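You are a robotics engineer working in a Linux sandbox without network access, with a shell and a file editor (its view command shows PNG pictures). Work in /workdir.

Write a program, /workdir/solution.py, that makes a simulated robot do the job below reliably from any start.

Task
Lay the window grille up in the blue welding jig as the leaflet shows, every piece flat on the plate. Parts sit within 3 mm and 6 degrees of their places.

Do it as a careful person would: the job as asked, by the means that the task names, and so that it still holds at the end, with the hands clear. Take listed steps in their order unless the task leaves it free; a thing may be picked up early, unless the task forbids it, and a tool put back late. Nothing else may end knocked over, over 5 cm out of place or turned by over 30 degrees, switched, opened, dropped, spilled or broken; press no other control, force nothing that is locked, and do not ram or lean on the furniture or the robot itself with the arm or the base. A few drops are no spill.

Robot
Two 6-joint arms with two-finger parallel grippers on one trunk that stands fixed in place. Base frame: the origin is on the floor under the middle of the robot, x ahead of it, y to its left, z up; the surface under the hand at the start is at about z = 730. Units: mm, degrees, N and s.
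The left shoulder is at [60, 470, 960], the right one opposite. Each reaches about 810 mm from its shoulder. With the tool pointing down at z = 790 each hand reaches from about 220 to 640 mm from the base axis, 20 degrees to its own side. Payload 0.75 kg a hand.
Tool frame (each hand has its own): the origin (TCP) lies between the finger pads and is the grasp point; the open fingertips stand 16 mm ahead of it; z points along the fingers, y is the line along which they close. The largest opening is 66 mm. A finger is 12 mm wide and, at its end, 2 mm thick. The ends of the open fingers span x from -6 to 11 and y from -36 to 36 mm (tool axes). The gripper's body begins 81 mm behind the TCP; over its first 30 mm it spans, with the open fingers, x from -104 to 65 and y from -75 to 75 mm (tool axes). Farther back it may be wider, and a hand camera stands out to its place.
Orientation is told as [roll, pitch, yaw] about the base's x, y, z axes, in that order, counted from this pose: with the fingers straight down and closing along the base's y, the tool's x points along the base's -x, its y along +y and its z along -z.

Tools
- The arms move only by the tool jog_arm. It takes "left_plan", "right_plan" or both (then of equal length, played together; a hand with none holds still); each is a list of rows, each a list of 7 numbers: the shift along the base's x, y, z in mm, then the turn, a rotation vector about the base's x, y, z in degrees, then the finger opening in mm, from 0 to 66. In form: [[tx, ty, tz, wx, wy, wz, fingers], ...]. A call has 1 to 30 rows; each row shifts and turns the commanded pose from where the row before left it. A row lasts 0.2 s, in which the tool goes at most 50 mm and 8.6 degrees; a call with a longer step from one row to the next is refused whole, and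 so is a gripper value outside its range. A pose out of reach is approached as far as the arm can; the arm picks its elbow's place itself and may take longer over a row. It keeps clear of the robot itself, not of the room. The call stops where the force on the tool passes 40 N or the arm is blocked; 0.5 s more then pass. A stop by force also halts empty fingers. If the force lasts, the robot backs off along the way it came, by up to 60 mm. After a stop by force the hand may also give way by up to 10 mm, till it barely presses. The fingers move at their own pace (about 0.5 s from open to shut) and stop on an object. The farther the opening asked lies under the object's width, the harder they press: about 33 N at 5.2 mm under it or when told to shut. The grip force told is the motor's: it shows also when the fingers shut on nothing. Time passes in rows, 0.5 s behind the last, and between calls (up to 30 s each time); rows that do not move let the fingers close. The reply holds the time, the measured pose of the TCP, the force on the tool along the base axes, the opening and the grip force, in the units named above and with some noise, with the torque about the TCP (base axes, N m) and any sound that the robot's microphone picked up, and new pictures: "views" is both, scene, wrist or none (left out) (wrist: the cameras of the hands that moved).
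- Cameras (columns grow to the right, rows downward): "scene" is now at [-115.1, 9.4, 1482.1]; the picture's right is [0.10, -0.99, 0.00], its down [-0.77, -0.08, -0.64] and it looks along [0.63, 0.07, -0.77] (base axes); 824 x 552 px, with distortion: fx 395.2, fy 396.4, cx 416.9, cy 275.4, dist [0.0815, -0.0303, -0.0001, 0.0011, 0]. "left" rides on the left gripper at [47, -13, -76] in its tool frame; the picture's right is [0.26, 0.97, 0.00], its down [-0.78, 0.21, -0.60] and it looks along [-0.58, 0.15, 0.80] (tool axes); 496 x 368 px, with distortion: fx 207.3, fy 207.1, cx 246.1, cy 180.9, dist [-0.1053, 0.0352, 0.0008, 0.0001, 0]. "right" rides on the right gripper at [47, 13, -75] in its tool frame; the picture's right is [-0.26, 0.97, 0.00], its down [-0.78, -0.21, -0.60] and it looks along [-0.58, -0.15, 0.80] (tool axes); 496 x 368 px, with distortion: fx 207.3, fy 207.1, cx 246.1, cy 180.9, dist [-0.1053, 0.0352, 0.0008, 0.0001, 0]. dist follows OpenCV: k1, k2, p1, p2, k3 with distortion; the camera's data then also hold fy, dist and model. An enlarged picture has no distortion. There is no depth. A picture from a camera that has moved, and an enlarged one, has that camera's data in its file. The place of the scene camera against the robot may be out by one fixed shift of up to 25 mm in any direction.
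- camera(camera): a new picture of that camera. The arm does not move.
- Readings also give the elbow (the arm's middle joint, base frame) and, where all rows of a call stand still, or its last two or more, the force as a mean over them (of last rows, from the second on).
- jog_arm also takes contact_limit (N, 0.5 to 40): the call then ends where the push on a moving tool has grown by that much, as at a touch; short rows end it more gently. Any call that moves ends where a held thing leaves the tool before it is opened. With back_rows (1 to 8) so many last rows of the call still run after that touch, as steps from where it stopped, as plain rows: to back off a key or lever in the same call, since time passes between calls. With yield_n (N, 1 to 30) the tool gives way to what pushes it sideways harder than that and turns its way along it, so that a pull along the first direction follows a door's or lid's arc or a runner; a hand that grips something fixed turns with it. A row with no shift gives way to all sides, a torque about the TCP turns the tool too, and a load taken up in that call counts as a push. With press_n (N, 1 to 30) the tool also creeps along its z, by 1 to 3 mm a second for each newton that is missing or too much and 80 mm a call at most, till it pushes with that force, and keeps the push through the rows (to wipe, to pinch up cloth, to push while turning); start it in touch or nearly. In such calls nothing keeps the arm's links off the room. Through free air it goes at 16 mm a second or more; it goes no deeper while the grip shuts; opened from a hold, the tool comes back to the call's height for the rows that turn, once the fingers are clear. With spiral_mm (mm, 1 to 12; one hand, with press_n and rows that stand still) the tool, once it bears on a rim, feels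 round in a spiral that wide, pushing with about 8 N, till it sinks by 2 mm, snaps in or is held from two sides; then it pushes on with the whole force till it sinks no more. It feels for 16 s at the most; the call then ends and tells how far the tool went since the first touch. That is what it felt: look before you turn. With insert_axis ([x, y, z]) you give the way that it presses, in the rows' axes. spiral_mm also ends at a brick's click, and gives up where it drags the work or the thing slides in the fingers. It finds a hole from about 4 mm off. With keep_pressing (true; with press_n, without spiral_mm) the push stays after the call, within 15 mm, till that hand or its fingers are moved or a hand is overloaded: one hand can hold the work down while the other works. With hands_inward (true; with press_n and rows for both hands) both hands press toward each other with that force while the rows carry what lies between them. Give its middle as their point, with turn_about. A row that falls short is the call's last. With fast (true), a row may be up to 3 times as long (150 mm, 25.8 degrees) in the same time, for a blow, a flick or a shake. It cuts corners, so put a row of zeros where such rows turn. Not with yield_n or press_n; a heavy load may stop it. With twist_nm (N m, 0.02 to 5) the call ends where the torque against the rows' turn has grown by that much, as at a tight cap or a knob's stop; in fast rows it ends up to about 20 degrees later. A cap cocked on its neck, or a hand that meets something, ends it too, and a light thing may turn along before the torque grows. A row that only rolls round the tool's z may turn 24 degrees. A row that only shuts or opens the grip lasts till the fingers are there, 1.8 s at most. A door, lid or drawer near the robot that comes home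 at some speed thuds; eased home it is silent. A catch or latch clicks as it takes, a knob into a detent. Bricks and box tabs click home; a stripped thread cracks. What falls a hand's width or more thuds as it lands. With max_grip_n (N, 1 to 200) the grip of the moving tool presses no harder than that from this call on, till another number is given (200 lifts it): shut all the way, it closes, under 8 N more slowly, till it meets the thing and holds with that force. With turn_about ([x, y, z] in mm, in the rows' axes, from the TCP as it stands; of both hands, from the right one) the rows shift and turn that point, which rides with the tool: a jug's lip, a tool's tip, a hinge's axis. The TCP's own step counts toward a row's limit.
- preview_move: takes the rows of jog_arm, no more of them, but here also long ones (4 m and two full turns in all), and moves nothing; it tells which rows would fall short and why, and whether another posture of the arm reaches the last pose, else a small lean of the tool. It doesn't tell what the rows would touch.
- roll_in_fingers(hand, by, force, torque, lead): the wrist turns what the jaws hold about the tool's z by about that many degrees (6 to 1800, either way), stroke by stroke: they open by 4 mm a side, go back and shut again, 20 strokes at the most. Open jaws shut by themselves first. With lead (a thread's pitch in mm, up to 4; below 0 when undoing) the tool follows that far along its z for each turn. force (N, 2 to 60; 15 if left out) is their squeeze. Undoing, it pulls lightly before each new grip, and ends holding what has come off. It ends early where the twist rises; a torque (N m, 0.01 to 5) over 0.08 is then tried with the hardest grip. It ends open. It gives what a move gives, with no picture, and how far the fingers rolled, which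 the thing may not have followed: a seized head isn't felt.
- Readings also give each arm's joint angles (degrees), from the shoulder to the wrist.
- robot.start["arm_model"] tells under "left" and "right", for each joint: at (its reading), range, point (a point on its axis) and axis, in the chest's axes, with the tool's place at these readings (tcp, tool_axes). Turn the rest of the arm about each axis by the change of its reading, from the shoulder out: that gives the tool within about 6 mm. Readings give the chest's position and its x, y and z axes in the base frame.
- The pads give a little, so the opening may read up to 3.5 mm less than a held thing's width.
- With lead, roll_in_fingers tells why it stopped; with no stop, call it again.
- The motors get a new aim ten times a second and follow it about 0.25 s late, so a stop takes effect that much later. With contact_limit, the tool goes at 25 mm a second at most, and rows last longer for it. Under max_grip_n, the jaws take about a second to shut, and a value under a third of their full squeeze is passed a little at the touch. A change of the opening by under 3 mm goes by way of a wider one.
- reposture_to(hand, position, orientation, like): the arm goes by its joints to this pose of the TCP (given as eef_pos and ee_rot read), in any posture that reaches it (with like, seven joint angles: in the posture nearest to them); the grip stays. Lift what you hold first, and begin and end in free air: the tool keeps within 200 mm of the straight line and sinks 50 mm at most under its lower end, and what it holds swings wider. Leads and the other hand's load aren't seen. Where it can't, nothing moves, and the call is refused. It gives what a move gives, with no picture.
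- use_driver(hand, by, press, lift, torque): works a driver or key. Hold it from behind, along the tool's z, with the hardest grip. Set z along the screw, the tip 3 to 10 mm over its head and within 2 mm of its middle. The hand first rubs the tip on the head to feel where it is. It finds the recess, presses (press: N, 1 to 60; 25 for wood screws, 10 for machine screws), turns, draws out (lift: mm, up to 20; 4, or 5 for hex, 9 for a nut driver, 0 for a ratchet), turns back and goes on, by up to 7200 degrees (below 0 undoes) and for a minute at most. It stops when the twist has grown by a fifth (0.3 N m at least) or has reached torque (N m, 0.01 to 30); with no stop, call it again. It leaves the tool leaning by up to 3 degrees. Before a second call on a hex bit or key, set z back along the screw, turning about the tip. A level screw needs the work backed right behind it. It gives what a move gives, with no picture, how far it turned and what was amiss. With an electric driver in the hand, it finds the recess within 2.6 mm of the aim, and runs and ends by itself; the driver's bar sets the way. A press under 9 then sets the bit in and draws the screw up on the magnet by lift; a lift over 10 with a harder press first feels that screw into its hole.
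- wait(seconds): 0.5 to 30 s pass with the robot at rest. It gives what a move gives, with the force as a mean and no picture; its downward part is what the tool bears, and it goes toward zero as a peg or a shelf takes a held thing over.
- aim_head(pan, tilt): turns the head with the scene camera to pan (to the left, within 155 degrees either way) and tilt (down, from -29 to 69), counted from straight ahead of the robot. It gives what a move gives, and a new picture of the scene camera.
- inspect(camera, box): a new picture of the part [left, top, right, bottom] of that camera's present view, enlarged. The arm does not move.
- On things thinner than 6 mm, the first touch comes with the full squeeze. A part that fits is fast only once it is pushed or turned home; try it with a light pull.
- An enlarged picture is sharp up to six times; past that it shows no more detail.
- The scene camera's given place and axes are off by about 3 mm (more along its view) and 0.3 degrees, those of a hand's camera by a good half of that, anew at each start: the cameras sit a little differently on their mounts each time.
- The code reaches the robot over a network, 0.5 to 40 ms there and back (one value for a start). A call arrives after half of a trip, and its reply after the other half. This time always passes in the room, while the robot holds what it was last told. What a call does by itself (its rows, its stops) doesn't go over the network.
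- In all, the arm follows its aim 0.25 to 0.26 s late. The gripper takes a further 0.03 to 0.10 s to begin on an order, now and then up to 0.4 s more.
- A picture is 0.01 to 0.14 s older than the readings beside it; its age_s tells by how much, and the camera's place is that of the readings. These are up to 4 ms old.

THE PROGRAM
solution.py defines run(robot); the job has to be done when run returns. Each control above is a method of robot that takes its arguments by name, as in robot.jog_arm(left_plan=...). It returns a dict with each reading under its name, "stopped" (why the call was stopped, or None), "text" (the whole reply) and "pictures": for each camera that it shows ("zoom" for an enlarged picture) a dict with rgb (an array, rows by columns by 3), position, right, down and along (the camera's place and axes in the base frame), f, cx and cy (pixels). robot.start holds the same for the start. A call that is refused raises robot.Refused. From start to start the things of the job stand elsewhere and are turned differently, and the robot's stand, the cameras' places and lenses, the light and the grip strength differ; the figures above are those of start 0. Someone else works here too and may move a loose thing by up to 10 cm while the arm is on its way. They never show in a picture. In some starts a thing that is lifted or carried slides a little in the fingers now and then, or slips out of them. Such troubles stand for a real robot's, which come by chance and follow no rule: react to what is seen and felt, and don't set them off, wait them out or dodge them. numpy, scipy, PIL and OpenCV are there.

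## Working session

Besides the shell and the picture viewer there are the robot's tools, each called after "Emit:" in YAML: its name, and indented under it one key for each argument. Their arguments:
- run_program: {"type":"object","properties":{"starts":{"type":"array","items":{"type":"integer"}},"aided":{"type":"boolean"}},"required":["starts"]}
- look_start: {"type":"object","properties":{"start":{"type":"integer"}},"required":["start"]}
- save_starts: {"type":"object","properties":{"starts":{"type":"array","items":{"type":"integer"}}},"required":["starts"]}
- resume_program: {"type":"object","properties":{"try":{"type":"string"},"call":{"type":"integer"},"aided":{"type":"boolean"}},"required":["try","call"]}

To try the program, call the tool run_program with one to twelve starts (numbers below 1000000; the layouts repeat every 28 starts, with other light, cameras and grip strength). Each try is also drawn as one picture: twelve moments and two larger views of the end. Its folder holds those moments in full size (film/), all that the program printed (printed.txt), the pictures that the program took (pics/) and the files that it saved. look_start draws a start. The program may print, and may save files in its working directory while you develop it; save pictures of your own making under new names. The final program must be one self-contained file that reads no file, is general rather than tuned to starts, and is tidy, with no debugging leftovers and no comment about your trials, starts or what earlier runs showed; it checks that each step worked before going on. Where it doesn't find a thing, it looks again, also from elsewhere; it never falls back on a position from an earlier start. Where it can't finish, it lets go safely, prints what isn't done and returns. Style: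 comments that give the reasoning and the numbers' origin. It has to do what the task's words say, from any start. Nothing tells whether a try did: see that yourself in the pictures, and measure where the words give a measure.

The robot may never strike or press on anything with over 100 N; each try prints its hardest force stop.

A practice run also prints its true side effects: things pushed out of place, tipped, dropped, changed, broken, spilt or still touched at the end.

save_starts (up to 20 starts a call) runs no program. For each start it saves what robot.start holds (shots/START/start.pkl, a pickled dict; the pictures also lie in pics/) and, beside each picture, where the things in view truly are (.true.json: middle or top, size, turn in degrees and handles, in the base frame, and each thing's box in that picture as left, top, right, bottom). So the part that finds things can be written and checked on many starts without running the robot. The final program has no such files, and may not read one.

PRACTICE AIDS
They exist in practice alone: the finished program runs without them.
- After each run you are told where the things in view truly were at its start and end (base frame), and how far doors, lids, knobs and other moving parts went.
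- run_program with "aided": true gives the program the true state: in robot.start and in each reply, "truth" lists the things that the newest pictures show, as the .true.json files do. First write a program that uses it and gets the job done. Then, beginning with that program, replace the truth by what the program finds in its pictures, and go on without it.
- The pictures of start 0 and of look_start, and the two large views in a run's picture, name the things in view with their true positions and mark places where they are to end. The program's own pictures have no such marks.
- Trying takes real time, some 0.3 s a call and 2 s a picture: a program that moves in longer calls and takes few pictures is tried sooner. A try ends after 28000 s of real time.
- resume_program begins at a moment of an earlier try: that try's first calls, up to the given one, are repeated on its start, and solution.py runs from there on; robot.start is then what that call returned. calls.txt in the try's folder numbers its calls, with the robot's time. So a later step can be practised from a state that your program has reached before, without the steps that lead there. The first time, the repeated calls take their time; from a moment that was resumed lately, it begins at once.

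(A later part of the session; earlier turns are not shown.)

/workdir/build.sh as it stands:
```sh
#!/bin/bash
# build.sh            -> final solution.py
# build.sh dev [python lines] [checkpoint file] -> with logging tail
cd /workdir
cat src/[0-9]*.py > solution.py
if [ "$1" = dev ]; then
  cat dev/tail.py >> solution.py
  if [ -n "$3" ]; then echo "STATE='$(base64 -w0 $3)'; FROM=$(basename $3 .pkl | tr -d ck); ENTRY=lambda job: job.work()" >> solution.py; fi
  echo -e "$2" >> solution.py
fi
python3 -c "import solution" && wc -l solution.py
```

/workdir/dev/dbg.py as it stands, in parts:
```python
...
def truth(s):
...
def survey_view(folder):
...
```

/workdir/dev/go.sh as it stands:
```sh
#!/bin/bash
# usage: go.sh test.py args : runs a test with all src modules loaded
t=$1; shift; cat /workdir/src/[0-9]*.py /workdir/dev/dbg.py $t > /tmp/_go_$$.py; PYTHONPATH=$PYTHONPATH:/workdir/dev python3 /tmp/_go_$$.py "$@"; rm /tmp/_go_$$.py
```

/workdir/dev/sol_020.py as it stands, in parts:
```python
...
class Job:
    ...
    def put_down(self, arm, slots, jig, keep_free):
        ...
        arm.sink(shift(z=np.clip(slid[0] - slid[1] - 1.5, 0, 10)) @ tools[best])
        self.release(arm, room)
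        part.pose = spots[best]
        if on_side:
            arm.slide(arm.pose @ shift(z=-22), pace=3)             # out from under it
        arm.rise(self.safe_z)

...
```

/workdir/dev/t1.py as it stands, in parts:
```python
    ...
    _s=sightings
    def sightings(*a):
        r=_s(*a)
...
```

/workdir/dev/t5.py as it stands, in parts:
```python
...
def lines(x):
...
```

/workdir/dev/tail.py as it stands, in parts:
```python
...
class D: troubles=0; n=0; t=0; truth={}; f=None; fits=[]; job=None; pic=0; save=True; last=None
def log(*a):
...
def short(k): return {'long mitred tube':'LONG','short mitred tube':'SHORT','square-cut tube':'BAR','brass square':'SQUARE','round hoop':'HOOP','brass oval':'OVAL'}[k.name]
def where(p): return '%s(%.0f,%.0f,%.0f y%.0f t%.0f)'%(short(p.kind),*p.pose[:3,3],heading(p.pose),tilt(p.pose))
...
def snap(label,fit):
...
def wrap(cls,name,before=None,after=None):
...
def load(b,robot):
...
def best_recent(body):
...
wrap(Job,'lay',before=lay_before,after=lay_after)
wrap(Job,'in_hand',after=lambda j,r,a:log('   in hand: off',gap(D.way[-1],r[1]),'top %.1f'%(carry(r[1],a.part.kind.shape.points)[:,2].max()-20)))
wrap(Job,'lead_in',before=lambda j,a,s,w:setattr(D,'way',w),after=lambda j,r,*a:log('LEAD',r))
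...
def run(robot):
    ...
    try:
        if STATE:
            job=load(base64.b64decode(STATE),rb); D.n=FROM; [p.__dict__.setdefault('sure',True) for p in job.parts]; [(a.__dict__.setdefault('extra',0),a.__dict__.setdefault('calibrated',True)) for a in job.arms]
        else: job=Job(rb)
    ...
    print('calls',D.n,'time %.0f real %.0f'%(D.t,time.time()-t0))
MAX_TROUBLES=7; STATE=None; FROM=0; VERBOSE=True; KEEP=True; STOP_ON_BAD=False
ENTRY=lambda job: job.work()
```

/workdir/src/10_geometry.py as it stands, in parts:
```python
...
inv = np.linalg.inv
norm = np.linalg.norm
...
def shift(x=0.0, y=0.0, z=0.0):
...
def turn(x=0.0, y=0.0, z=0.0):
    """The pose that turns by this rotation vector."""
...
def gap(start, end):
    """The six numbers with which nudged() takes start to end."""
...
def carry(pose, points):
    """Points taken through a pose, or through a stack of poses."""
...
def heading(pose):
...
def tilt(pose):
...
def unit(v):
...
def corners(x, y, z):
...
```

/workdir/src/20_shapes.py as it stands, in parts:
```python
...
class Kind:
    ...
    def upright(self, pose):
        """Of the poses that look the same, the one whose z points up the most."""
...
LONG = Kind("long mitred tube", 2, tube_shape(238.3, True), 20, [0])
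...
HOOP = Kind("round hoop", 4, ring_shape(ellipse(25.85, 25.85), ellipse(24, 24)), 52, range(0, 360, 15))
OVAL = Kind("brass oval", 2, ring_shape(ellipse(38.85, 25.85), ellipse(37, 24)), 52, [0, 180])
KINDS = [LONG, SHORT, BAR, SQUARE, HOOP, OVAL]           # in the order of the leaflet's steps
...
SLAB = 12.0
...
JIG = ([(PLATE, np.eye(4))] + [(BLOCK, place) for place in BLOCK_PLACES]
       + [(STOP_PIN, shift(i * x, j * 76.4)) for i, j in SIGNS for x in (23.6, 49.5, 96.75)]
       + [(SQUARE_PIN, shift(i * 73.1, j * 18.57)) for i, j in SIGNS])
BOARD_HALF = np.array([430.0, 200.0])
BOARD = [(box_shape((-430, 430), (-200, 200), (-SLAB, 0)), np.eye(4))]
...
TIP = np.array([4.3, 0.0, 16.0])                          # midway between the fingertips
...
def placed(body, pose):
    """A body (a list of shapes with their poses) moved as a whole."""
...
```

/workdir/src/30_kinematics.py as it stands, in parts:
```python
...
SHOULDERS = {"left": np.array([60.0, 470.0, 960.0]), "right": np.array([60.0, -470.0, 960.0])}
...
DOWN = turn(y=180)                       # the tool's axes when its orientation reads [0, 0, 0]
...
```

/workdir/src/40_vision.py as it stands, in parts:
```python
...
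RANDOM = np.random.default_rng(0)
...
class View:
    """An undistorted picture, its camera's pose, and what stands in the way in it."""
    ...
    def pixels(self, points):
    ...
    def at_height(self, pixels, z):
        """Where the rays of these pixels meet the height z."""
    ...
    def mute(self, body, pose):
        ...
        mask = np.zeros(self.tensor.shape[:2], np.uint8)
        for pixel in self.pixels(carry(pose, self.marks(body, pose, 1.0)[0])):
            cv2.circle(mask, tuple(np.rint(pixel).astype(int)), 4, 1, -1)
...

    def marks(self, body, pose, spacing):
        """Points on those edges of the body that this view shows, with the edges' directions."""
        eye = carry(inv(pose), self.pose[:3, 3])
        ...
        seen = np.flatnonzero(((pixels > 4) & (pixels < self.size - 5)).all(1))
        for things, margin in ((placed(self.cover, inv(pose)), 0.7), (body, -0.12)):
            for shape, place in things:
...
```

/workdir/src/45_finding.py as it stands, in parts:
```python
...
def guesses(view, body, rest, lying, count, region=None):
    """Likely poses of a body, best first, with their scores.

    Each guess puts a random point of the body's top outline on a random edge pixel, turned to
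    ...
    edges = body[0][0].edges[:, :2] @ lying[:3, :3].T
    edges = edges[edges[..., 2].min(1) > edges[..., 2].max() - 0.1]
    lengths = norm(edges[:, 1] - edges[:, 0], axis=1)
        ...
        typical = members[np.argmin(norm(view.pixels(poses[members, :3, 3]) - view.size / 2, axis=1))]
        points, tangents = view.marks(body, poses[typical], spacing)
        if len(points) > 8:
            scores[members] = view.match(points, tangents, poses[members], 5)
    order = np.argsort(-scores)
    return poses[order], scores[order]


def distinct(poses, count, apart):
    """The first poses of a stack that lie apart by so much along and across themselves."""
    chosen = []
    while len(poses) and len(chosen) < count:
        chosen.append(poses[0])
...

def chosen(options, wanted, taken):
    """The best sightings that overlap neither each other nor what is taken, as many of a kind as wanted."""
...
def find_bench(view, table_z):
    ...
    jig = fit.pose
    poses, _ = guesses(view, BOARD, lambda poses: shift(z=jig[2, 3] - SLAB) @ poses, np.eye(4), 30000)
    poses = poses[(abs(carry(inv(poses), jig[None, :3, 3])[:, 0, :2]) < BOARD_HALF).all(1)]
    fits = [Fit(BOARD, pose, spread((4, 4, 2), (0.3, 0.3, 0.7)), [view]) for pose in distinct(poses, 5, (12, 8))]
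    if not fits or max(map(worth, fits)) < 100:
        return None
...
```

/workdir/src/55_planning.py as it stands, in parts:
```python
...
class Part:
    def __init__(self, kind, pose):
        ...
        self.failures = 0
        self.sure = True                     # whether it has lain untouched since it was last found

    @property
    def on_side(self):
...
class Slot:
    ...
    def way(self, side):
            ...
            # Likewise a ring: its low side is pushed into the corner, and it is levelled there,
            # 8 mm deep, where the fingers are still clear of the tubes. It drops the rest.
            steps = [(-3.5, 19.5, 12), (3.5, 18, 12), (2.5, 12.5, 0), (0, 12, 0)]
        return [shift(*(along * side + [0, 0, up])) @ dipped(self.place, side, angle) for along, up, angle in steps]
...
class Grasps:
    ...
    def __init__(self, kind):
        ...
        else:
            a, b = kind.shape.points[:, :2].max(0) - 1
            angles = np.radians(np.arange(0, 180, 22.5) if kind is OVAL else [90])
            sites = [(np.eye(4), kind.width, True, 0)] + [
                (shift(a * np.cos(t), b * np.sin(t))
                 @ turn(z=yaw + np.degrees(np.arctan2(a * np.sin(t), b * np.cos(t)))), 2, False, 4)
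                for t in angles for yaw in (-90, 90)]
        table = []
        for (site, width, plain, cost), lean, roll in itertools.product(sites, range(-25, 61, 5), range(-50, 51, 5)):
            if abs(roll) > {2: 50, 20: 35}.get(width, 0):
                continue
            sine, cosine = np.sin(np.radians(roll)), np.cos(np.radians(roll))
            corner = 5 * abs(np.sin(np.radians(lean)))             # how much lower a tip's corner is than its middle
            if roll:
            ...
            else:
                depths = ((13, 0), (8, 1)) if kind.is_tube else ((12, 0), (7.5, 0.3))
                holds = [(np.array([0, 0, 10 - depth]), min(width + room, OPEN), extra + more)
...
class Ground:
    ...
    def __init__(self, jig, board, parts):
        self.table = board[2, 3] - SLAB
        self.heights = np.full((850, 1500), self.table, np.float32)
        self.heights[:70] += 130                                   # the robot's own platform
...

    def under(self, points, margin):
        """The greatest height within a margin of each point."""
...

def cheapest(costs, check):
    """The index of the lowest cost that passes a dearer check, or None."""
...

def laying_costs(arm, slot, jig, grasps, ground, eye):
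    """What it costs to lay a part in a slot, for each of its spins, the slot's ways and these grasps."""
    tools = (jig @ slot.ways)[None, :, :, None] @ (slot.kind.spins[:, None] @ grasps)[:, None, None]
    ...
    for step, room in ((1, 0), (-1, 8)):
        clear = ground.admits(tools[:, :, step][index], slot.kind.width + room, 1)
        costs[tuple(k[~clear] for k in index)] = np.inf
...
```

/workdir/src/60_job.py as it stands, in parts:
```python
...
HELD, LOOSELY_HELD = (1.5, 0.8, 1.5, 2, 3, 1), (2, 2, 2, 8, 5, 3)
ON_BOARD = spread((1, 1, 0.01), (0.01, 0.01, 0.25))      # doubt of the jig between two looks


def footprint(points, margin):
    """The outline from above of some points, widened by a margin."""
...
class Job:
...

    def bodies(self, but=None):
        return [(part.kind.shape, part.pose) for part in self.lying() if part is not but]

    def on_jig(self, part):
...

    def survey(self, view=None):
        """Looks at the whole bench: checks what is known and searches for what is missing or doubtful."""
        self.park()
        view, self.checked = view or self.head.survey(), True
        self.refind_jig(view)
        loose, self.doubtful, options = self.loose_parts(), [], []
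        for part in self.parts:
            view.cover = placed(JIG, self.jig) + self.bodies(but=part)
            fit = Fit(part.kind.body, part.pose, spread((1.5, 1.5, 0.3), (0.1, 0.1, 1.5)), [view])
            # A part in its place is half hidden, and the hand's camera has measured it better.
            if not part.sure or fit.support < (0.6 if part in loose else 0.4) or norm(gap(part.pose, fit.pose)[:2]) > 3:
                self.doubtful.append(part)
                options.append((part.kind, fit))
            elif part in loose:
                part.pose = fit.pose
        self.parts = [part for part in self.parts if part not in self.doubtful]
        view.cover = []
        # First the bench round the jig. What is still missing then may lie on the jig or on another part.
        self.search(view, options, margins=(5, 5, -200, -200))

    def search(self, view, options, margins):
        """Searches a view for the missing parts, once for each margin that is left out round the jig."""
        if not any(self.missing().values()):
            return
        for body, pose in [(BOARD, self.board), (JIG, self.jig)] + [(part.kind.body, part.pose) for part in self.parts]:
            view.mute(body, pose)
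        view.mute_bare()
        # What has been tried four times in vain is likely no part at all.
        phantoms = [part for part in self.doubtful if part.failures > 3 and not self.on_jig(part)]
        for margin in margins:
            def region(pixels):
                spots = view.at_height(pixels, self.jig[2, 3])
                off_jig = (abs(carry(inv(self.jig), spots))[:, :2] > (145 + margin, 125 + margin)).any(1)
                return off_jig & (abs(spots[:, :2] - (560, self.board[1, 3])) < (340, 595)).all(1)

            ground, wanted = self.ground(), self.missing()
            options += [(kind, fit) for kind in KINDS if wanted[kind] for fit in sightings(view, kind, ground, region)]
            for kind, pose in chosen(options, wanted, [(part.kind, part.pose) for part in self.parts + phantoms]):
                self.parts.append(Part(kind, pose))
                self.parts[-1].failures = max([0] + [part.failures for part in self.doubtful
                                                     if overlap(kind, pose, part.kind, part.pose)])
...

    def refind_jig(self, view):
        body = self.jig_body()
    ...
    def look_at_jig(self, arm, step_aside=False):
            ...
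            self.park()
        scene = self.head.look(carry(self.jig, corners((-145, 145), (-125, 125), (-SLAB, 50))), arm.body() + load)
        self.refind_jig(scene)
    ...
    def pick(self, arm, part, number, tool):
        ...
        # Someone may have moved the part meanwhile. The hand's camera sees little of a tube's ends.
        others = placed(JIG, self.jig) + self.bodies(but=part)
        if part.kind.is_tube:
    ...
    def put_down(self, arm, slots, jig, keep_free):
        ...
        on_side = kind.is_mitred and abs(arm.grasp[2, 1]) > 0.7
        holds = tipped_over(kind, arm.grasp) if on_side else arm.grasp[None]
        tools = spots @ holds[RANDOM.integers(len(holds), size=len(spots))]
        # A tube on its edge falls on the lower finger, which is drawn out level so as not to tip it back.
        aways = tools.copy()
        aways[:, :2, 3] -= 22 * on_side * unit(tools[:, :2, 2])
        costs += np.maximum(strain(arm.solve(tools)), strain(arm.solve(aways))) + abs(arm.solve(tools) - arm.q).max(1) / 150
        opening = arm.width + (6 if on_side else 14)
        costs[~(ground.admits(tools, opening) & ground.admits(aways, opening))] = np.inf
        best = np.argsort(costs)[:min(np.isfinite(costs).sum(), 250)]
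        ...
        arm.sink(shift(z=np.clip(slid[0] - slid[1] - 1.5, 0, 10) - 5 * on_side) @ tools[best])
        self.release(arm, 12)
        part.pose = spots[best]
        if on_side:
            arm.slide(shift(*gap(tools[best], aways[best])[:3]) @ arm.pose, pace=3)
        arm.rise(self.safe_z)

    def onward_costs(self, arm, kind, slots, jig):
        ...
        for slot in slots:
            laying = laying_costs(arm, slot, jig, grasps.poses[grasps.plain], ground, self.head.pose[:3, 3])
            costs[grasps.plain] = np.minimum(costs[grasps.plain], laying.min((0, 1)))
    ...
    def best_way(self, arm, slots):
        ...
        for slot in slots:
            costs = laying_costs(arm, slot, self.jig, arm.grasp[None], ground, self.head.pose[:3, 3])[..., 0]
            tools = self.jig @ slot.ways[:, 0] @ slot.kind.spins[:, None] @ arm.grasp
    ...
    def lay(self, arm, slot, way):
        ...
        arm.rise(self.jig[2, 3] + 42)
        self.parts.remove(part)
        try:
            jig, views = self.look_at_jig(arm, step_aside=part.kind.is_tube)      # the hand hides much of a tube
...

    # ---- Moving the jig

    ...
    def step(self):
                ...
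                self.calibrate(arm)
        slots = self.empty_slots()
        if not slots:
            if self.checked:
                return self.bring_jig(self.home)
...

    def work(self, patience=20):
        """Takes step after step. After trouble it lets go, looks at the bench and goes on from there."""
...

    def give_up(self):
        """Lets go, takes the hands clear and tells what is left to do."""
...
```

```bash
cd /workdir; d=$(ls -d runs/023*52*); echo $d; grep -n "TROUBLE\|survey\|RESULT\|checkpoint" $d/dev.txt | tail -32 | cut -c1-220; tail -40 $d/calls.txt | cut -c1-100 | grep -n inspect | head -20; ls $d/pics | tail -30 | tr '\n' ' '
```

```text
runs/023_start52
517:[504 1021s] checkpoint
529:[515 1045s] TROUBLE the arm was stopped: stopped in row 9 (right hand): the held thing left the tool; the commanded pose is now the measured one
531:[518 1048s] TROUBLE the round hoop does not show in the hand
534:[525 1054s] survey jig [428.0 -14.1 770.2   0.1   0.1  89.8] 14 HOOP(344,-415,765 y-133 t18) HOOP(579,-324,768 y-102 t0) HOOP(712,-351,768 y117 t0) OVAL(471,-323,768 y1 t1) OVAL(620,-565,756 y86 t1) HOOP(503,-436,768
535:[525 1054s] checkpoint
554:[549 1100s] survey jig [428.0 -14.1 770.2   0.1   0.1  89.8] 14 HOOP(344,-415,765 y-133 t18) HOOP(579,-324,768 y-102 t0) HOOP(712,-351,768 y117 t0) OVAL(471,-323,768 y1 t1) HOOP(502,-413,768 y150 t0) OVAL(620,-565,75
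555:[549 1100s] checkpoint
578:[575 1148s] survey jig [428.0 -14.1 770.2   0.1   0.1  89.8] 14 HOOP(344,-415,765 y-133 t18) HOOP(579,-324,768 y-102 t0) HOOP(712,-351,768 y117 t0) OVAL(471,-323,768 y1 t1) HOOP(488,-397,768 y80 t0) OVAL(620,-565,756
579:[575 1148s] checkpoint
601:[600 1192s] survey jig [428.0 -14.2 770.2   0.1   0.0  89.8] 14 HOOP(344,-415,765 y-133 t18) HOOP(579,-324,768 y-102 t0) HOOP(712,-351,768 y116 t0) OVAL(471,-323,768 y1 t1) OVAL(620,-565,756 y86 t1) HOOP(508,-398,768
602:[600 1192s] checkpoint
624:[627 1238s] survey jig [428.0 -14.2 770.2   0.1   0.0  89.8] 14 HOOP(344,-415,765 y-133 t18) HOOP(579,-324,768 y-102 t0) HOOP(712,-351,768 y116 t0) OVAL(471,-323,768 y1 t1) OVAL(620,-565,756 y86 t1) HOOP(519,-435,768
625:[627 1238s] checkpoint
644:[649 1278s] survey jig [428.0 -14.2 770.2   0.1   0.0  89.8] 14 HOOP(343,-415,765 y-133 t18) HOOP(579,-324,768 y-102 t0) HOOP(712,-351,768 y116 t0) OVAL(471,-323,768 y1 t1) HOOP(520,-434,768 y180 t0) OVAL(620,-564,75
645:[649 1278s] checkpoint
675:[672 1331s] RESULT HOOP ok [ 0.7  0.0  0.1] [ 0.1 -0.7  0.1]
676:[672 1331s] checkpoint
700:[692 1364s] TROUBLE the arm was stopped: stopped in row 10 (right hand): the held thing left the tool; the commanded pose is now the measured one
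702:[695 1367s] TROUBLE the round hoop does not show in the hand
705:[703 1378s] survey jig [428.0 -14.2 770.2   0.1   0.0  89.8] 13 HOOP(343,-415,765 y-133 t18) HOOP(712,-351,768 y116 t0) OVAL(471,-323,768 y1 t1) OVAL(620,-565,756 y86 t1) empty 5
706:[703 1378s] checkpoint
812:[776 1492s] TROUBLE the round hoop does not go into its place
823:[792 1516s] survey jig [428.2 -14.2 770.2   0.1   0.0  89.8] 13 HOOP(712,-351,768 y116 t0) OVAL(471,-323,768 y1 t1) OVAL(620,-565,756 y86 t1) HOOP(545,-242,768 y105 t0) empty 5
824:[792 1516s] checkpoint
926:[861 1620s] TROUBLE the round hoop does not go into its place
937:[877 1643s] survey jig [428.6 -14.1 770.2   0.1   0.0  89.9] 13 OVAL(471,-323,768 y1 t1) OVAL(620,-564,756 y86 t1) HOOP(545,-242,768 y105 t0) HOOP(529,-378,768 y-53 t0) empty 5
938:[877 1643s] checkpoint
1047:[952 1762s] TROUBLE the round hoop does not go into its place
1058:[968 1787s] survey jig [428.8 -14.3 770.2   0.1   0.0  89.9] 13 OVAL(471,-323,768 y1 t1) OVAL(620,-564,756 y86 t1) HOOP(545,-242,768 y105 t0) HOOP(553,-335,768 y-94 t0) empty 5
1059:[968 1787s] checkpoint
1068:[978 1817s] TROUBLE the round hoop does not show in the hand
1072:[979 1819s] TROUBLE the arm was stopped: stopped in row 1 (right hand): the held thing left the tool; the commanded pose is now the measured one
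3:942 1751.0 s inspect
4:943 1751.3 s inspect
6:945 1755.1 s inspect
7:946 1755.3 s inspect
9:948 1758.9 s inspect
10:949 1759.2 s inspect
12:951 1762.5 s inspect
13:952 1762.8 s inspect
16:955 1770.8 s inspect
24:963 1786.8 s inspect
25:964 1787.1 s inspect
26:965 1787.3 s inspect
27:966 1787.6 s inspect
28:967 1787.9 s inspect
29:968 1788.2 s inspect
32:971 1808.6 s inspect
39:978 1817.2 s inspect
964_zoom.json 964_zoom.png 973_zoom.json 973_zoom.png 974_zoom.json 974_zoom.png 976_zoom.json 976_zoom.png 977_zoom.json 977_zoom.png 979_zoom.json 979_zoom.png 980_zoom.json 980_zoom.png 982_zoom.json 982_zoom.png 983_zoom.json 983_zoom.png 986_zoom.json 986_zoom.png 987_zoom.json 987_zoom.png 994_zoom.json 994_zoom.png 995_zoom.json 995_zoom.png 997_zoom.json 997_zoom.png 998_zoom.json 998_zoom.png 
```

```bash
cd /workdir; cp -r src /tmp/src_before_fixes; python3 - <<'EOF'
import re
def sub(path, old, new, count=1):
    s=open(path).read()
    assert s.count(old)>=1, (path, old[:60])
    assert count!=1 or s.count(old)==1, (path, old[:60], s.count(old))
    open(path,'w').write(s.replace(old,new))
P='src/55_planning.py'; J='src/60_job.py'; F='src/45_finding.py'; V='src/40_vision.py'
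# ring depth / ways
sub(P,"""            # 8 mm deep, where the fingers are still clear of the tubes. It drops the rest.
            steps = [(-3.5, 19.5, 12), (3.5, 18, 12), (2.5, 12.5, 0), (0, 12, 0)]""",
"""            # 7.5 mm deep, where the fingers are still clear of the tubes. It drops the rest.
            steps = [(-3.5, 19.5, 12), (3.5, 18, 12), (2.5, 13, 0), (0, 12.5, 0)]""")
sub(P,"depths = ((13, 0), (8, 1)) if kind.is_tube else ((12, 0), (7.5, 0.3))",
      "depths = ((13, 0), (8, 1)) if kind.is_tube else ((10, 0), (7, 2))")
sub(P,"""def laying_costs(arm, slot, jig, grasps, ground, eye):
    \"\"\"What it costs to lay a part in a slot, for each of its spins, the slot's ways and these grasps.\"\"\"""",
"""def laying_costs(arm, slot, jig, grasps, ground, eye, graze=0):
    \"\"\"What it costs to lay a part in a slot, for each of its spins, the slot's ways and these grasps.

    The fingertips may graze what is under them by so many mm; the soft arm just stays that much higher.
    \"\"\"""")
sub(P,"clear = ground.admits(tools[:, :, step][index], slot.kind.width + room, 1)",
      "clear = ground.admits(shift(z=graze) @ tools[:, :, step][index], slot.kind.width + room, 1)")
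sub(J,"costs = laying_costs(arm, slot, self.jig, arm.grasp[None], ground, self.head.pose[:3, 3])[..., 0]",
      "costs = laying_costs(arm, slot, self.jig, arm.grasp[None], ground, self.head.pose[:3, 3], 3.5)[..., 0]")
sub(J,"laying = laying_costs(arm, slot, jig, grasps.poses[grasps.plain], ground, self.head.pose[:3, 3])",
      "laying = laying_costs(arm, slot, jig, grasps.poses[grasps.plain], ground, self.head.pose[:3, 3], 1)")
EOF
grep -n "admits" src/*.py
```

```text
src/55_planning.py:175:    def admits(self, tools, openings, margin=2):
src/55_planning.py:214:        clear = ground.admits(shift(z=graze) @ tools[:, :, step][index], slot.kind.width + room, 1)
src/55_planning.py:232:    index = cheapest(costs, lambda spin, grasp: ground.admits(tools[spin, grasp], grasps.openings[grasp]))
src/60_job.py:283:        costs[~(ground.admits(tools, opening) & ground.admits(aways, opening))] = np.inf
```

```bash
cd /workdir; cat > /tmp/ed.py <<'EOF'
def sub(path, old, new, count=1):
    s=open(path).read()
    assert s.count(old)>=1, (path, old[:60])
    assert count!=1 or s.count(old)==1, (path, old[:60], s.count(old))
    open(path,'w').write(s.replace(old,new))
def between(path, a, b, new):
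    s=open(path).read()
    assert s.count(a)==1, (path,a,s.count(a))
    i=s.index(a); j=s.index(b,i+1) if b else len(s)
    open(path,'w').write(s[:i]+new+s[j:])
P='/workdir/src/55_planning.py'; J='/workdir/src/60_job.py'; F='/workdir/src/45_finding.py'; V='/workdir/src/40_vision.py'; A='/workdir/src/50_arm.py'; S='/workdir/src/20_shapes.py'; K='/workdir/src/30_kinematics.py'
EOF
cp /tmp/ed.py dev/ed.py; PYTHONPATH=dev python3 - <<'EOF'
from ed import *
# ---- vision: marks with or without cover
sub(V,'''    def marks(self, body, pose, spacing):
        """Points on those edges of the body that this view shows, with the edges' directions."""''',
'''    def marks(self, body, pose, spacing, covered=True):
        """Points on those edges of the body that this view shows, with the edges' directions."""''')
sub(V,"for things, margin in ((placed(self.cover, inv(pose)), 0.7), (body, -0.12)):",
      "for things, margin in ((placed(self.cover * covered, inv(pose)), 0.7), (body, -0.12)):")
sub(V,"for pixel in self.pixels(carry(pose, self.marks(body, pose, 1.0)[0])):","for pixel in self.pixels(carry(pose, self.marks(body, pose, 1.0)[0])):")
sub(F,"points, tangents = view.marks(body, poses[typical], spacing)","points, tangents = view.marks(body, poses[typical], spacing, covered=False)")
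sub(F,'''    """Likely poses of a body, best first, with their scores.
''','''    """Poses at which a body might lie, with their scores.
''')
sub(F,'''    order = np.argsort(-scores)
    return poses[order], scores[order]


def distinct(poses, count, apart):
    """The first poses of a stack that lie apart by so much along and across themselves."""
    chosen = []
''','''    return poses, scores


def distinct(poses, scores, count, apart):
    """The best poses of a stack that lie apart by so much along and across themselves."""
    poses, chosen = poses[np.argsort(-scores)], []
''')
sub(F,"edges = edges[edges[..., 2].min(1) > edges[..., 2].max() - 0.1]","edges = edges[edges[..., 2].min(1) > edges[..., 2].max() - 1]")
between(F,"def sightings(","def chosen(",'''def sightings(view, kind, ground, region, rolls):
    """Fits of one kind of part wherever it might lie, rolled over by each of these angles."""
    fits = []
    for lying in [turn(x=roll) for roll in rolls]:
        rest = resting(ground, carry(lying, kind.shape.points))
        batches = [guesses(view, kind.body, rest, lying, 12000, region) for _ in range(2 if kind.is_round else 5)]
        poses, scores = map(np.concatenate, zip(*batches))
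        # A ring seen edge on would match any pair of lines.
        edge_on = (abs((unit(view.pose[:3, 3] - poses[:, :3, 3]) * poses[:, :3, 2]).sum(1)) < 0.25) & (not kind.is_tube)
        ends = carry(poses, np.outer([-1, 1], [kind.shape.radius, 0, 0]))
        likely = (scores > 0.4) & within_reach(poses[:, :3, 3]) & ~edge_on & ground.spans(ends).all(1)
        level = abs((poses @ inv(lying))[:, 2, 2]) > 0.9999
        # Near an edge a level and a leaning guess can look alike, so both get their chance.
        for some, count, doubt in ((likely & level, 10, LYING), (likely & ~level, 7, LEANING)):
            for pose in distinct(poses[some], scores[some], count, (max(kind.shape.radius * 0.7, 14), 14)):
                fits.append(Fit(kind.body, pose, doubt, [view]))
    return fits


''')
sub(F,'''    poses, _ = guesses(view, BOARD, lambda poses: shift(z=jig[2, 3] - SLAB) @ poses, np.eye(4), 30000)
    poses = poses[(abs(carry(inv(poses), jig[None, :3, 3])[:, 0, :2]) < BOARD_HALF).all(1)]
    fits = [Fit(BOARD, pose, spread((4, 4, 2), (0.3, 0.3, 0.7)), [view]) for pose in distinct(poses, 5, (12, 8))]
''','''    poses, scores = guesses(view, BOARD, lambda poses: shift(z=jig[2, 3] - SLAB) @ poses, np.eye(4), 30000)
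    under_jig = (abs(carry(inv(poses), jig[None, :3, 3])[:, 0, :2]) < BOARD_HALF).all(1)
    fits = [Fit(BOARD, pose, spread((4, 4, 2), (0.3, 0.3, 0.7)), [view])
            for pose in distinct(poses[under_jig], scores[under_jig], 5, (12, 8))]
''')
# ---- planning
sub(P,"""        self.sure = True                     # whether it has lain untouched since it was last found
""","""        self.sure = True                     # whether it has lain untouched since it was last found
        self.judged = False                  # whether a hand's camera has measured it in the jig
""")
sub(P,"""        self.table = board[2, 3] - SLAB
""","""        self.table, self.middle = board[2, 3] - SLAB, board[1, 3]
""")
sub(P,'''    def under(self, points, margin):''','''    def spans(self, points):
        """Which points are over the table, which reaches 190 mm past the board's left end and 270 past its right."""
        return abs(points[..., 1] - self.middle + 40) < 665

    def under(self, points, margin):''')
between(P,"    def admits(self","def cheapest(",'''    @classmethod
    def blades(cls, tools, openings):
        blade = cls.BLADE + np.multiply.outer(np.broadcast_to(openings, len(tools)), [[0, 0.5, 0]])
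        return carry(tools, np.concatenate([blade, blade * [1, -1, 1]], 1))

    def admits(self, tools, openings, margin=2):
        """Whether a hand that comes straight down to each of these poses stays clear of everything."""
        blades, bulk = self.blades(tools, openings), carry(tools, self.BULK)
        return ((blades[..., 2] > self.under(blades, margin) + 1).all(1)
                & (bulk[..., 2] > self.under(bulk, 12) + 5).all(1))


''')
between(P,"    a, b = kind.shape.points[:, :2].max(0)\n    grid = corners",None,'''    a, b = kind.shape.points[:, :2].max(0)
    feet = ground.under(carry(poses, corners((-0.7 * a, 0, 0.7 * a), (-b - 4, b + 4), [0])), 0)
    poses[:, 2, 3] = feet.min(1) + 10
    poses = poses[(np.ptp(feet, axis=1) < 1) & (feet.min(1) < jig[2, 3] + 1)]
    grid = corners(np.linspace(-a, a, int(a / 4) + 2), np.linspace(-b, b, int(b / 4) + 2), [0])
    points = carry(poses, grid[norm(grid[:, :2] / (a, b), axis=1) < (1.05 if kind in (HOOP, OVAL) else 2)])
    level = poses[:, 2, 3] - 10
    good = (ground.under(points, 6).max(1) < level + 1) & ((points[..., :2] > low) & (points[..., :2] < high)).all((1, 2))
    costs = 1.5 * (ground.under(points, 20).max(1) > level + 1) + 1.0 * (level > jig[2, 3] - 1)
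    chosen = RANDOM.permutation(np.flatnonzero(good))[:count]
    return poses[chosen], costs[chosen]
''')
# ---- job
sub(J,'''ON_BOARD = spread((1, 1, 0.01), (0.01, 0.01, 0.25))      # doubt of the jig between two looks
''','''ON_BOARD = spread((1, 1, 0.01), (0.01, 0.01, 0.25))      # doubt of the jig between two looks
IN_SLOT = spread((1, 1, 0.2), (0.2, 0.2, 1.5))           # doubt of a part that lies in its slot
JIG_BOX = corners((-145, 145), (-125, 125), (-SLAB, 50))
''')
between(J,"    def survey(self, view=None):","    def refind_jig(",'''    def survey(self, view=None):
        """Looks at the whole bench: checks what is known and searches for what is missing or doubtful."""
        self.park()
        wide, self.checked = view or self.head.survey(), True
        self.refind_jig(wide)
        close = self.head.look(carry(self.jig, JIG_BOX), [])
        loose, self.doubtful, fits = self.loose_parts(), [], {}
        for part in self.parts:
            view = wide if part in loose else close
            view.cover = self.things(but=part)
            fit = fits[part] = Fit(part.kind.body, part.pose, spread((1.5, 1.5, 0.3), (0.1, 0.1, 1.5)), [view])
            # A part in its place is half hidden, and the hand's camera has measured it better.
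            if not part.sure or fit.support < (0.6 if part in loose else 0.4) or norm(gap(part.pose, fit.pose)[:2]) > 3:
                self.doubtful.append(part)
            elif part in loose:
                part.pose = fit.pose
        self.parts = [part for part in self.parts if part not in self.doubtful]
        # What slips over the jig may fall into a slot, where a search would easily pass it over.
        close.cover = self.things()
        for slot in self.empty_slots():
            fit = Fit(slot.kind.body, self.jig @ slot.place, IN_SLOT, [close])
            if fit.support > 0.6 and self.adopt([(slot.kind, fit)], {slot.kind: 1}) and self.missing()[slot.kind] < 0:
                self.parts.remove(min((part for part in self.parts if part in loose and part.kind is slot.kind),
                                      key=lambda part: fits[part].support))
        wide.cover, close.cover = [], []
        wide.mute_bare()
        # First the bench round the jig. What is still missing then may lie on the jig, on another part or on its edge.
        self.search(wide, 5, [(part.kind, fits[part]) for part in self.doubtful])
        self.search(wide, 5)
        self.search(close)
        self.search(wide, on_edge=True)

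    def adopt(self, options, wanted):
        """Takes the best sightings for parts. What has been tried four times in vain is likely no part at all."""
        taken = self.parts + [part for part in self.doubtful if part.failures > 3]
        found = [Part(kind, pose) for kind, pose in chosen(options, wanted, [(part.kind, part.pose) for part in taken])]
        for part in found:
            part.failures = max([0] + [old.failures for old in self.doubtful
                                       if overlap(part.kind, part.pose, old.kind, old.pose)])
        self.parts += found
        return found

    def search(self, view, margin=-200, options=(), on_edge=False):
        """Searches a view for the missing parts, leaving out the jig and a margin round it."""
        wanted, ground, cover = self.missing(), self.ground(), view.cover
        if not any(wanted.values()):
            return

        def region(pixels):
            spots = view.at_height(pixels, self.jig[2, 3])
            off_jig = (abs(carry(inv(self.jig), spots))[:, :2] > (145 + margin, 125 + margin)).any(1)
            return off_jig & (abs(spots[:, :2] - (560, self.board[1, 3])) < (340, 595)).all(1)

        for body, pose in [(BOARD, self.board), (JIG, self.jig)] + [(part.kind.body, part.pose) for part in self.parts]:
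            view.mute(body, pose)
        view.cover, options = cover + self.things(), list(options)
        for kind in [kind for kind in KINDS if wanted[kind]]:
            rolls = [0] + [90, -90] * kind.is_mitred + ([45, -45] if kind.is_tube else [90]) * on_edge
            options += [(kind, fit) for fit in sightings(view, kind, ground, region, rolls)]
        view.cover = cover
        self.adopt(options, wanted)

    def search_by_hand(self, kind):
        """Looks for a missing part from elsewhere: with the hands' cameras, from 230 mm over the bench."""
        self.checked = False
        for arm in self.arms:
            self.park(but=arm)
            for x, y in ((330, 60), (330, 330), (480, 480), (520, 300), (480, 100)):
                if self.missing()[kind]:
                    spot = shift(x, y * np.sign(SHOULDERS[arm.side][1]), self.jig[2, 3] + 210)
                    arm.travel(spot @ turn(y=-30) @ DOWN, self.safe_z)
                    view = arm.look()
                    view.mute_bare()
                    self.search(view, on_edge=True)
        if self.missing()[kind]:
            raise Trouble("a %s is nowhere to be seen" % kind.name)

''')
sub(J,'''    def bodies(self, but=None):
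        return [(part.kind.shape, part.pose) for part in self.lying() if part is not but]
''','''    def things(self, but=None):
        """The jig and the parts that lie about, for what they hide."""
        return placed(JIG, self.jig) + [(part.kind.shape, part.pose) for part in self.lying() if part is not but]
''')
sub(J,"others = placed(JIG, self.jig) + self.bodies(but=part)","others = self.things(but=part)")
sub(J,"scene = self.head.look(carry(self.jig, corners((-145, 145), (-125, 125), (-SLAB, 50))), arm.body() + load)","scene = self.head.look(carry(self.jig, JIG_BOX), arm.body() + load)")
between(J,"        holds = tipped_over(kind, arm.grasp) if on_side","        tools = spots @ holds",'''        holds = tipped_over(kind, arm.grasp) if on_side else arm.grasp[None]
        room = 6 if on_side else 12
        opening = arm.width + 2 + room
        # A part that is held so deep that the fingers would touch down first has to drop the rest.
        holds = shift(z=max(-8.5 - Ground.blades(holds, opening)[..., 2].min(), 0)) @ holds
''')
sub(J,'''        # A tube on its edge falls on the lower finger, which is drawn out level so as not to tip it back.
''','''        # From a tube on its edge the hand is drawn out level, so that the upper finger pulls it over.
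''')
sub(J,"        opening = arm.width + (6 if on_side else 14)\n","")
sub(J,'''        self.release(arm, 12)
        part.pose = spots[best]
        if on_side:
            arm.slide(shift(*gap(tools[best], aways[best])[:3]) @ arm.pose, pace=3)
''','''        self.release(arm, room)
        part.pose = spots[best]
        if on_side:
            arm.slide(shift(*gap(tools[best], aways[best])[:2], -2) @ arm.pose, pace=3)
''')
between(J,"        self.parts.remove(part)\n        try:","    # ---- Moving the jig",'''        self.judge(arm, part, slot)

    def judge(self, arm, part, slot):
        """Measures a part that should lie in a slot, with the hand over it."""
        self.parts.remove(part)
        try:
            jig, views = self.look_at_jig(arm, step_aside=part.kind.is_tube)      # the hand hides much of a tube
        finally:
            self.parts.append(part)
        place = jig @ slot.place
        fits = [Fit(part.kind.body, place, IN_SLOT, views),
                Fit(part.kind.body, shift(z=5) @ place, spread((3, 3, 5), 3 if part.kind.is_tube else 6), views)]
        fit = fits[1] if fits[1].support > fits[0].support + 0.06 else fits[0]
        part.pose = part.kind.upright(self.jig @ inv(jig) @ fit.pose)
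        if fit.support < 0.5:
            raise Trouble("the %s does not show in the jig" % part.kind.name)
        part.sure = part.judged = True
        if slot.holds(self.jig, part):
            part.failures = 0

    def look_closer(self, part, slot):
        """Takes a hand over a slot in which only the scene camera has seen a part so far."""
        tools = np.array([shift(*carry(self.jig, slot.place[:3, 3] + (0, 0, 40))) @ turn(z=yaw) @ turn(y=-lean) @ DOWN
                          @ shift(*-TIP) for lean in (0, 15, 30, 45) for yaw in range(0, 360, 30)])
        costs = np.array([strain(arm.solve(tools)) + np.arange(len(tools)) // 12 for arm in self.arms])
        side, best = np.unravel_index(np.argmin(costs), costs.shape)
        arm = self.arms[side]
        part.failures, part.sure = part.failures + 1, False
        self.park(but=arm)
        arm.opening = OPEN
        arm.travel(tools[best], self.safe_z)
        self.judge(arm, part, slot)

    def advance(self, parts, jig, keep_free=()):
        """Takes the part that is easiest to get into its slot with the jig there, and lays it in the
        slot or nearer to it. If outlines are to be kept free, it is only put down outside them."""
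        ground, options = self.ground(), []
        slots = [slot for slot in self.empty_slots() if slot.kind is parts[0].kind]
        grasps = GRASPS[parts[0].kind]
        for arm in self.arms:
            onward = self.onward_costs(arm, parts[0].kind, [] if keep_free else slots, jig)
            for part in parts:
                # To be set on its edge, a tube must not be held deep.
                later = RELAY + 5 * (grasps.depths > 10) if part.on_side else onward
                options.append((*best_pick(arm, part, ground, later), later, arm, part))
        cost, number, tool, later, arm, part = min(options, key=lambda option: option[0] + 3 * option[-1].failures)
        if not np.isfinite(cost):
            raise Trouble("no hand can get at a %s" % part.kind.name)
        part.failures, part.sure, part.judged, self.checked = part.failures + 1, False, False, False
        self.pick(arm, part, number, tool)
        if grasps.plain[number] and not part.on_side and not keep_free:
            cost, slot, way = self.best_way(arm, slots)
            if cost < RELAY + 2:
                self.lay(arm, slot, way)
                return
        self.put_down(arm, slots, jig, keep_free)
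        part.failures -= later[number] >= RELAY            # it was meant to be put down
        self.survey()

''')
sub(J,'''        slots = self.empty_slots()
        if not slots:
''','''        for slot, part in itertools.product(SLOTS, self.parts):
            if slot.holds(self.jig, part) and not part.judged:
                self.look_closer(part, slot)
                return False
        slots = self.empty_slots()
        if not slots:
''')
between(J,"    def work(self, patience=20):","    def give_up(",'''    def work(self):
        """Takes step after step. After trouble it lets go, looks at the bench and goes on from there.

        Clearing the jig's way and relaying a part take a dozen steps at the most, so after 25 steps
        with no part laid there is little hope.
        """
        tidy, most_laid, idle = True, 0, 0
        while idle < 25:
            try:
                if not tidy and self.jig is not None:
                    for arm in self.arms:
                        self.let_go(arm)
                    self.survey()
                tidy = True
                if self.step():
                    print("The grille is laid up.")
                    return
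            except (Trouble, self.robot.Refused) as trouble:
                print("Trouble:", trouble)
                tidy = False
            laid = sum(part.judged and part not in self.loose_parts() for part in self.parts)
            most_laid, idle = max(most_laid, laid), 0 if laid > most_laid else idle + 1
        self.give_up()

''')
sub('/workdir/dev/tail.py',"[p.__dict__.setdefault('sure',True) for p in job.parts];","[p.__dict__.setdefault('judged',p not in job.loose_parts()) for p in job.parts];")
sub('/workdir/dev/tail.py',"MAX_TROUBLES=7;","MAX_TROUBLES=16;")
sub('/workdir/dev/tail.py',"wrap(Job,'in_hand'","""wrap(Job,'look_closer',before=lambda j,p,s:log('CLOSER',where(p)),after=lambda j,r,p,s:(snap('closer',max(best_recent(s.kind.body),key=worth)),log('RESULT closer',short(s.kind),'ok' if s.holds(j.jig,p) else 'BAD',np.array(s.misfit(j.jig,p.pose)))))
def sv_before(j,*a): D.slotfits=[]
def sv_after(j,r,*a): log('   slots',np.round(np.array(D.slotfits)*100).astype(int))
_fi2=Fit.__init__
def fit_init2(s,body,guess,doubt,views,**k):
    _fi2(s,body,guess,doubt,views,**k)
    if doubt is IN_SLOT and len(views)==1: D.slotfits.append(s.support)
Fit.__init__=fit_init2
wrap(Job,'survey',before=sv_before,after=sv_after)
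wrap(Job,'in_hand'""")
EOF
./build.sh dev; cat dev/t1.py; grep -n "bodies" src/*.py dev/*.py | head
```

```text
2119 solution.py
for s in map(int,sys.argv[1:]):
    v=survey_view(sorted(glob.glob(f'/workdir/runs/0[12][90]_start{s}'))[-1]); t0=time.time()
    bench=find_bench(v,730); t1=time.time()
    if bench is None: print(s,'NO BENCH'); continue
    j=Job.__new__(Job); j.arms=[]; j.parts=[]; j.jig,j.board=bench
    fits={}
    _s=sightings
    def sightings(*a):
        r=_s(*a)
        for f in r: fits[tuple(f.pose[:3,3].round(3))]=f
        return r
    j.survey(v); sightings=_s
    tr=[t for t in truth(s) if t['name'] in SH]; tj=[t for t in truth(s) if t['name']=='welding jig'][0]
    off=j.jig[:3,3]-tj['centre']; out=[]; sup=[]; used=set()
    for p in j.parts:
        f=fits.get(tuple(p.pose[:3,3].round(3))); su=f.support if f else 0
        i,t=min([(i,t) for i,t in enumerate(tr) if t['name']==p.kind.name],key=lambda t:norm(p.pose[:3,3]-off-t[1]['centre']))
        e=p.pose[:3,3]-off-t['centre']; tt=t['tilt']%90 if p.kind is BAR else t['tilt']
        if norm(e)>15: out.append('FALSE %s %s t%.0f s%.2f'%(SH[p.kind.name],(p.pose[:3,3]-off).round().astype(int),tilt(p.pose),su)); continue
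        used.add(i); sup.append(su)
        if norm(e)>6 or abs(tilt(p.pose)-tt)>4: out.append('off %s %s e%s t%.0f/%.0f s%.2f'%(SH[p.kind.name],np.array(t['centre']).astype(int),e.round().astype(int),tilt(p.pose),tt,su))
    out+=['MISSED %s %s t%d'%(SH[t['name']],np.array(t['centre']).astype(int),t['tilt']) for i,t in enumerate(tr) if i not in used]
    print(s,'time %.0f %.0f'%(t1-t0,time.time()-t1),'low',np.sort(sup)[:3],'; '.join(out),flush=True)
    cv2.imwrite(f'/tmp/sv{s}.jpg',overlay(v,[(p.kind.body,p.pose,(0,0,255)) for p in j.parts]))
    pickle.dump((v.pose,j.jig,j.board,off),open(f'/tmp/bench{s}.pkl','wb'))
dev/sol_020.py:1380:    def bodies(self, but=None):
dev/sol_020.py:1461:            view.cover = placed(JIG, self.jig) + self.bodies(but=part)
dev/sol_020.py:1568:        others = placed(JIG, self.jig) + self.bodies(but=part)
```

```bash
cd /workdir; python3 - <<'EOF'
s=open('dev/t1.py').read()
s=s.replace("    fits={}\n","    fits={}\n    class H:\n        def look(s_,p,c): return View(dict(rgb=v.rgb,f=v.f,cx=v.centre[0],cy=v.centre[1]),v.pose)\n    j.head=H()\n")
s+="import resource; print('peak MB',resource.getrusage(resource.RUSAGE_SELF).ru_maxrss/1024)\n"
open('dev/t1.py','w').write(s)
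EOF
ls -d runs/0[12][90]_start* | wc -l; (OMP_NUM_THREADS=1 dev/go.sh dev/t1.py $(seq 0 13) > /tmp/a.txt 2>&1 & OMP_NUM_THREADS=1 dev/go.sh dev/t1.py $(seq 14 27) > /tmp/b.txt 2>&1; wait); cat /tmp/a.txt /tmp/b.txt | cut -c1-220
```

```text
17
0 time 3 22 low [ 0.58  0.58  0.65] 
1 time 2 31 low [ 0.59  0.63  0.64] off SQUARE [ 352 -303  748] e[-1  0  1] t32/27 s0.65
2 time 3 28 low [ 0.56  0.58  0.63] off OVAL [ 323   33  740] e[-4  0  5] t1/0 s0.71
3 time 2 30 low [ 0.56  0.58  0.63] off HOOP [ 621 -401  740] e[-9  3  7] t1/0 s0.67; off SQUARE [ 351 -298  748] e[-1  0  0] t29/24 s0.56
4 time 2 28 low [ 0.58  0.58  0.60] 
5 time 2 28 low [ 0.59  0.62  0.62] 
6 time 2 27 low [ 0.58  0.59  0.61] off HOOP [ 335 -368  740] e[-5  3  5] t1/0 s0.72
7 time 2 50 low [ 0.61  0.63  0.63] FALSE LONG [ 760   77  750] t38 s0.52; MISSED LONG [ 345  366  748] t13
8 time 2 27 low [ 0.61  0.63  0.66] 
9 time 2 25 low [ 0.54  0.60  0.62] 
10 time 2 31 low [ 0.56  0.62  0.63] off HOOP [ 335 -194  740] e[-4  1  5] t1/0 s0.66
11 time 3 30 low [ 0.57  0.64  0.67] 
Traceback (most recent call last):
  File "/tmp/_go_25847.py", line 2024, in <module>
    v=survey_view(sorted(glob.glob(f'/workdir/runs/0[12][90]_start{s}'))[-1]); t0=time.time()
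                  ~~~~~~~~~~~~~~~~~~~~~~~~~~~~~~~~~~~~~~~~~~~~~~~~~~~~~~^^^^
IndexError: list index out of range
Traceback (most recent call last):
  File "/tmp/_go_25850.py", line 2024, in <module>
    v=survey_view(sorted(glob.glob(f'/workdir/runs/0[12][90]_start{s}'))[-1]); t0=time.time()
                  ~~~~~~~~~~~~~~~~~~~~~~~~~~~~~~~~~~~~~~~~~~~~~~~~~~~~~~^^^^
IndexError: list index out of range
```

```bash
cd /workdir; python3 - <<'EOF'
s=open('dev/t1.py').read()
s=s.replace("sorted(glob.glob(f'/workdir/runs/0[12][90]_start{s}'))[-1]","sorted(glob.glob(f'/workdir/runs/0[12][90]_start{s}' if s<28 else f'/workdir/runs/*_start{s}'))[-1 if s<28 else 0]")
open('dev/t1.py','w').write(s)
EOF
for s in 32 33 35 37 40 41 43 45 47 48 49 52; do echo -n "$s:$(ls runs/023_start$s/pics/*_zoom.png 2>/dev/null | wc -l) "; done; python3 -c "
import cv2
im=cv2.imread('/tmp/sv7.jpg'); print(im.shape); cv2.imwrite('/tmp/x.jpg',im[:, :1100])"
```

```text
32:28 33:28 35:96 37:26 40:234 41:36 43:27 45:28 47:30 48:28 49:28 52:369 (699, 2267, 3)
```

View /tmp/x.jpg

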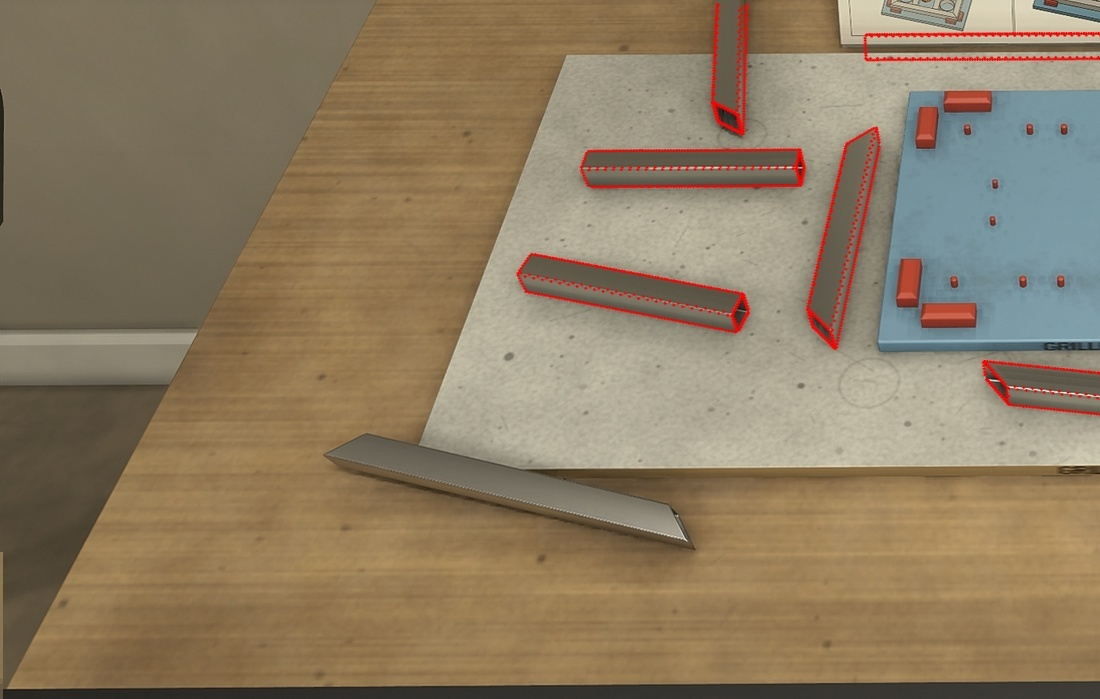

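```bash
cd /workdir; cat > dev/w1.py <<'EOF'
s=7
v=survey_view(sorted(glob.glob(f'/workdir/runs/0[12][90]_start{s}'))[-1])
v.pose,jig,board,off=pickle.load(open(f'/tmp/bench{s}.pkl','rb'))
t=[t for t in truth(s) if t['name']==LONG.name and t['tilt']>5][0]; print(t, off)
c=np.array(t['centre'])+off
v.mute_bare(); v.mute(BOARD,board); v.mute(JIG,jig)
g=Ground(jig,board,[])
rest=resting(g,LONG.shape.points)
for rep in range(4):
    b=[guesses(v,LONG.body,rest,np.eye(4),12000,None) for _ in range(5)]
    poses,scores=map(np.concatenate,zip(*b))
    level=abs(poses[:,2,2])>0.9999
    for nm,some in (('level',level),('lean',~level)):
        ok=some&(scores>0.4)&within_reach(poses[:,:3,3])
        ds=distinct(poses[ok],scores[ok],30,(LONG.shape.radius*.7,14))
        for i,p in enumerate(ds):
            if norm(p[:3,3]-c)<40:
                f=Fit(LONG.body,p,LYING if nm=='level' else LEANING,[v])
                print(rep,nm,i,p[:3,3]-c,'h%.0f t%.0f'%(heading(p),tilt(p)),'sc %.2f'%scores[np.argmin(norm((poses-p).reshape(-1,16),axis=1))],'->',f.pose[:3,3]-c,'t%.0f s%.2f'%(tilt(f.pose),f.support))
EOF
dev/go.sh dev/w1.py
```

```text
{'name': 'long mitred tube', 'centre': [771.0, 306.0, 751.0], 'size': [238.0, 20.0, 20.0], 'yaw': -170.0, 'tilt': 6, 'foot_top_z': [730.0, 773.0], 'box': [341, 129, 349, 145]} [-1.29  1.37 16.39]
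0 level 14 [-15.76  -1.66   1.06] h-171 t0 sc 0.41 -> [-8.78  0.58  1.15] t0 s0.42
0 lean 0 [-5.95  6.11 -0.03] h-166 t4 sc 0.62 -> [-2.83  1.80  0.06] t6 s0.57
1 level 12 [-7.72  2.90  1.06] h-170 t0 sc 0.40 -> [ 0.16  2.46  1.14] t0 s0.51
1 lean 0 [ 2.42  3.63 -0.03] h-170 t4 sc 0.70 -> [ 3.88  2.81  0.04] t3 s0.65
2 lean 0 [-1.93  1.08 -0.03] h-170 t4 sc 0.71 -> [-0.17  2.13  0.19] t4 s0.62
2 lean 6 [ 10.31 -15.07  -0.91] h9 t5 sc 0.41 -> [  9.90 -15.42  -0.98] t2 s0.26
3 lean 0 [ 6.15  4.24 -1.07] h-171 t5 sc 0.61 -> [ 7.05  3.57 -1.05] t2 s0.64
```

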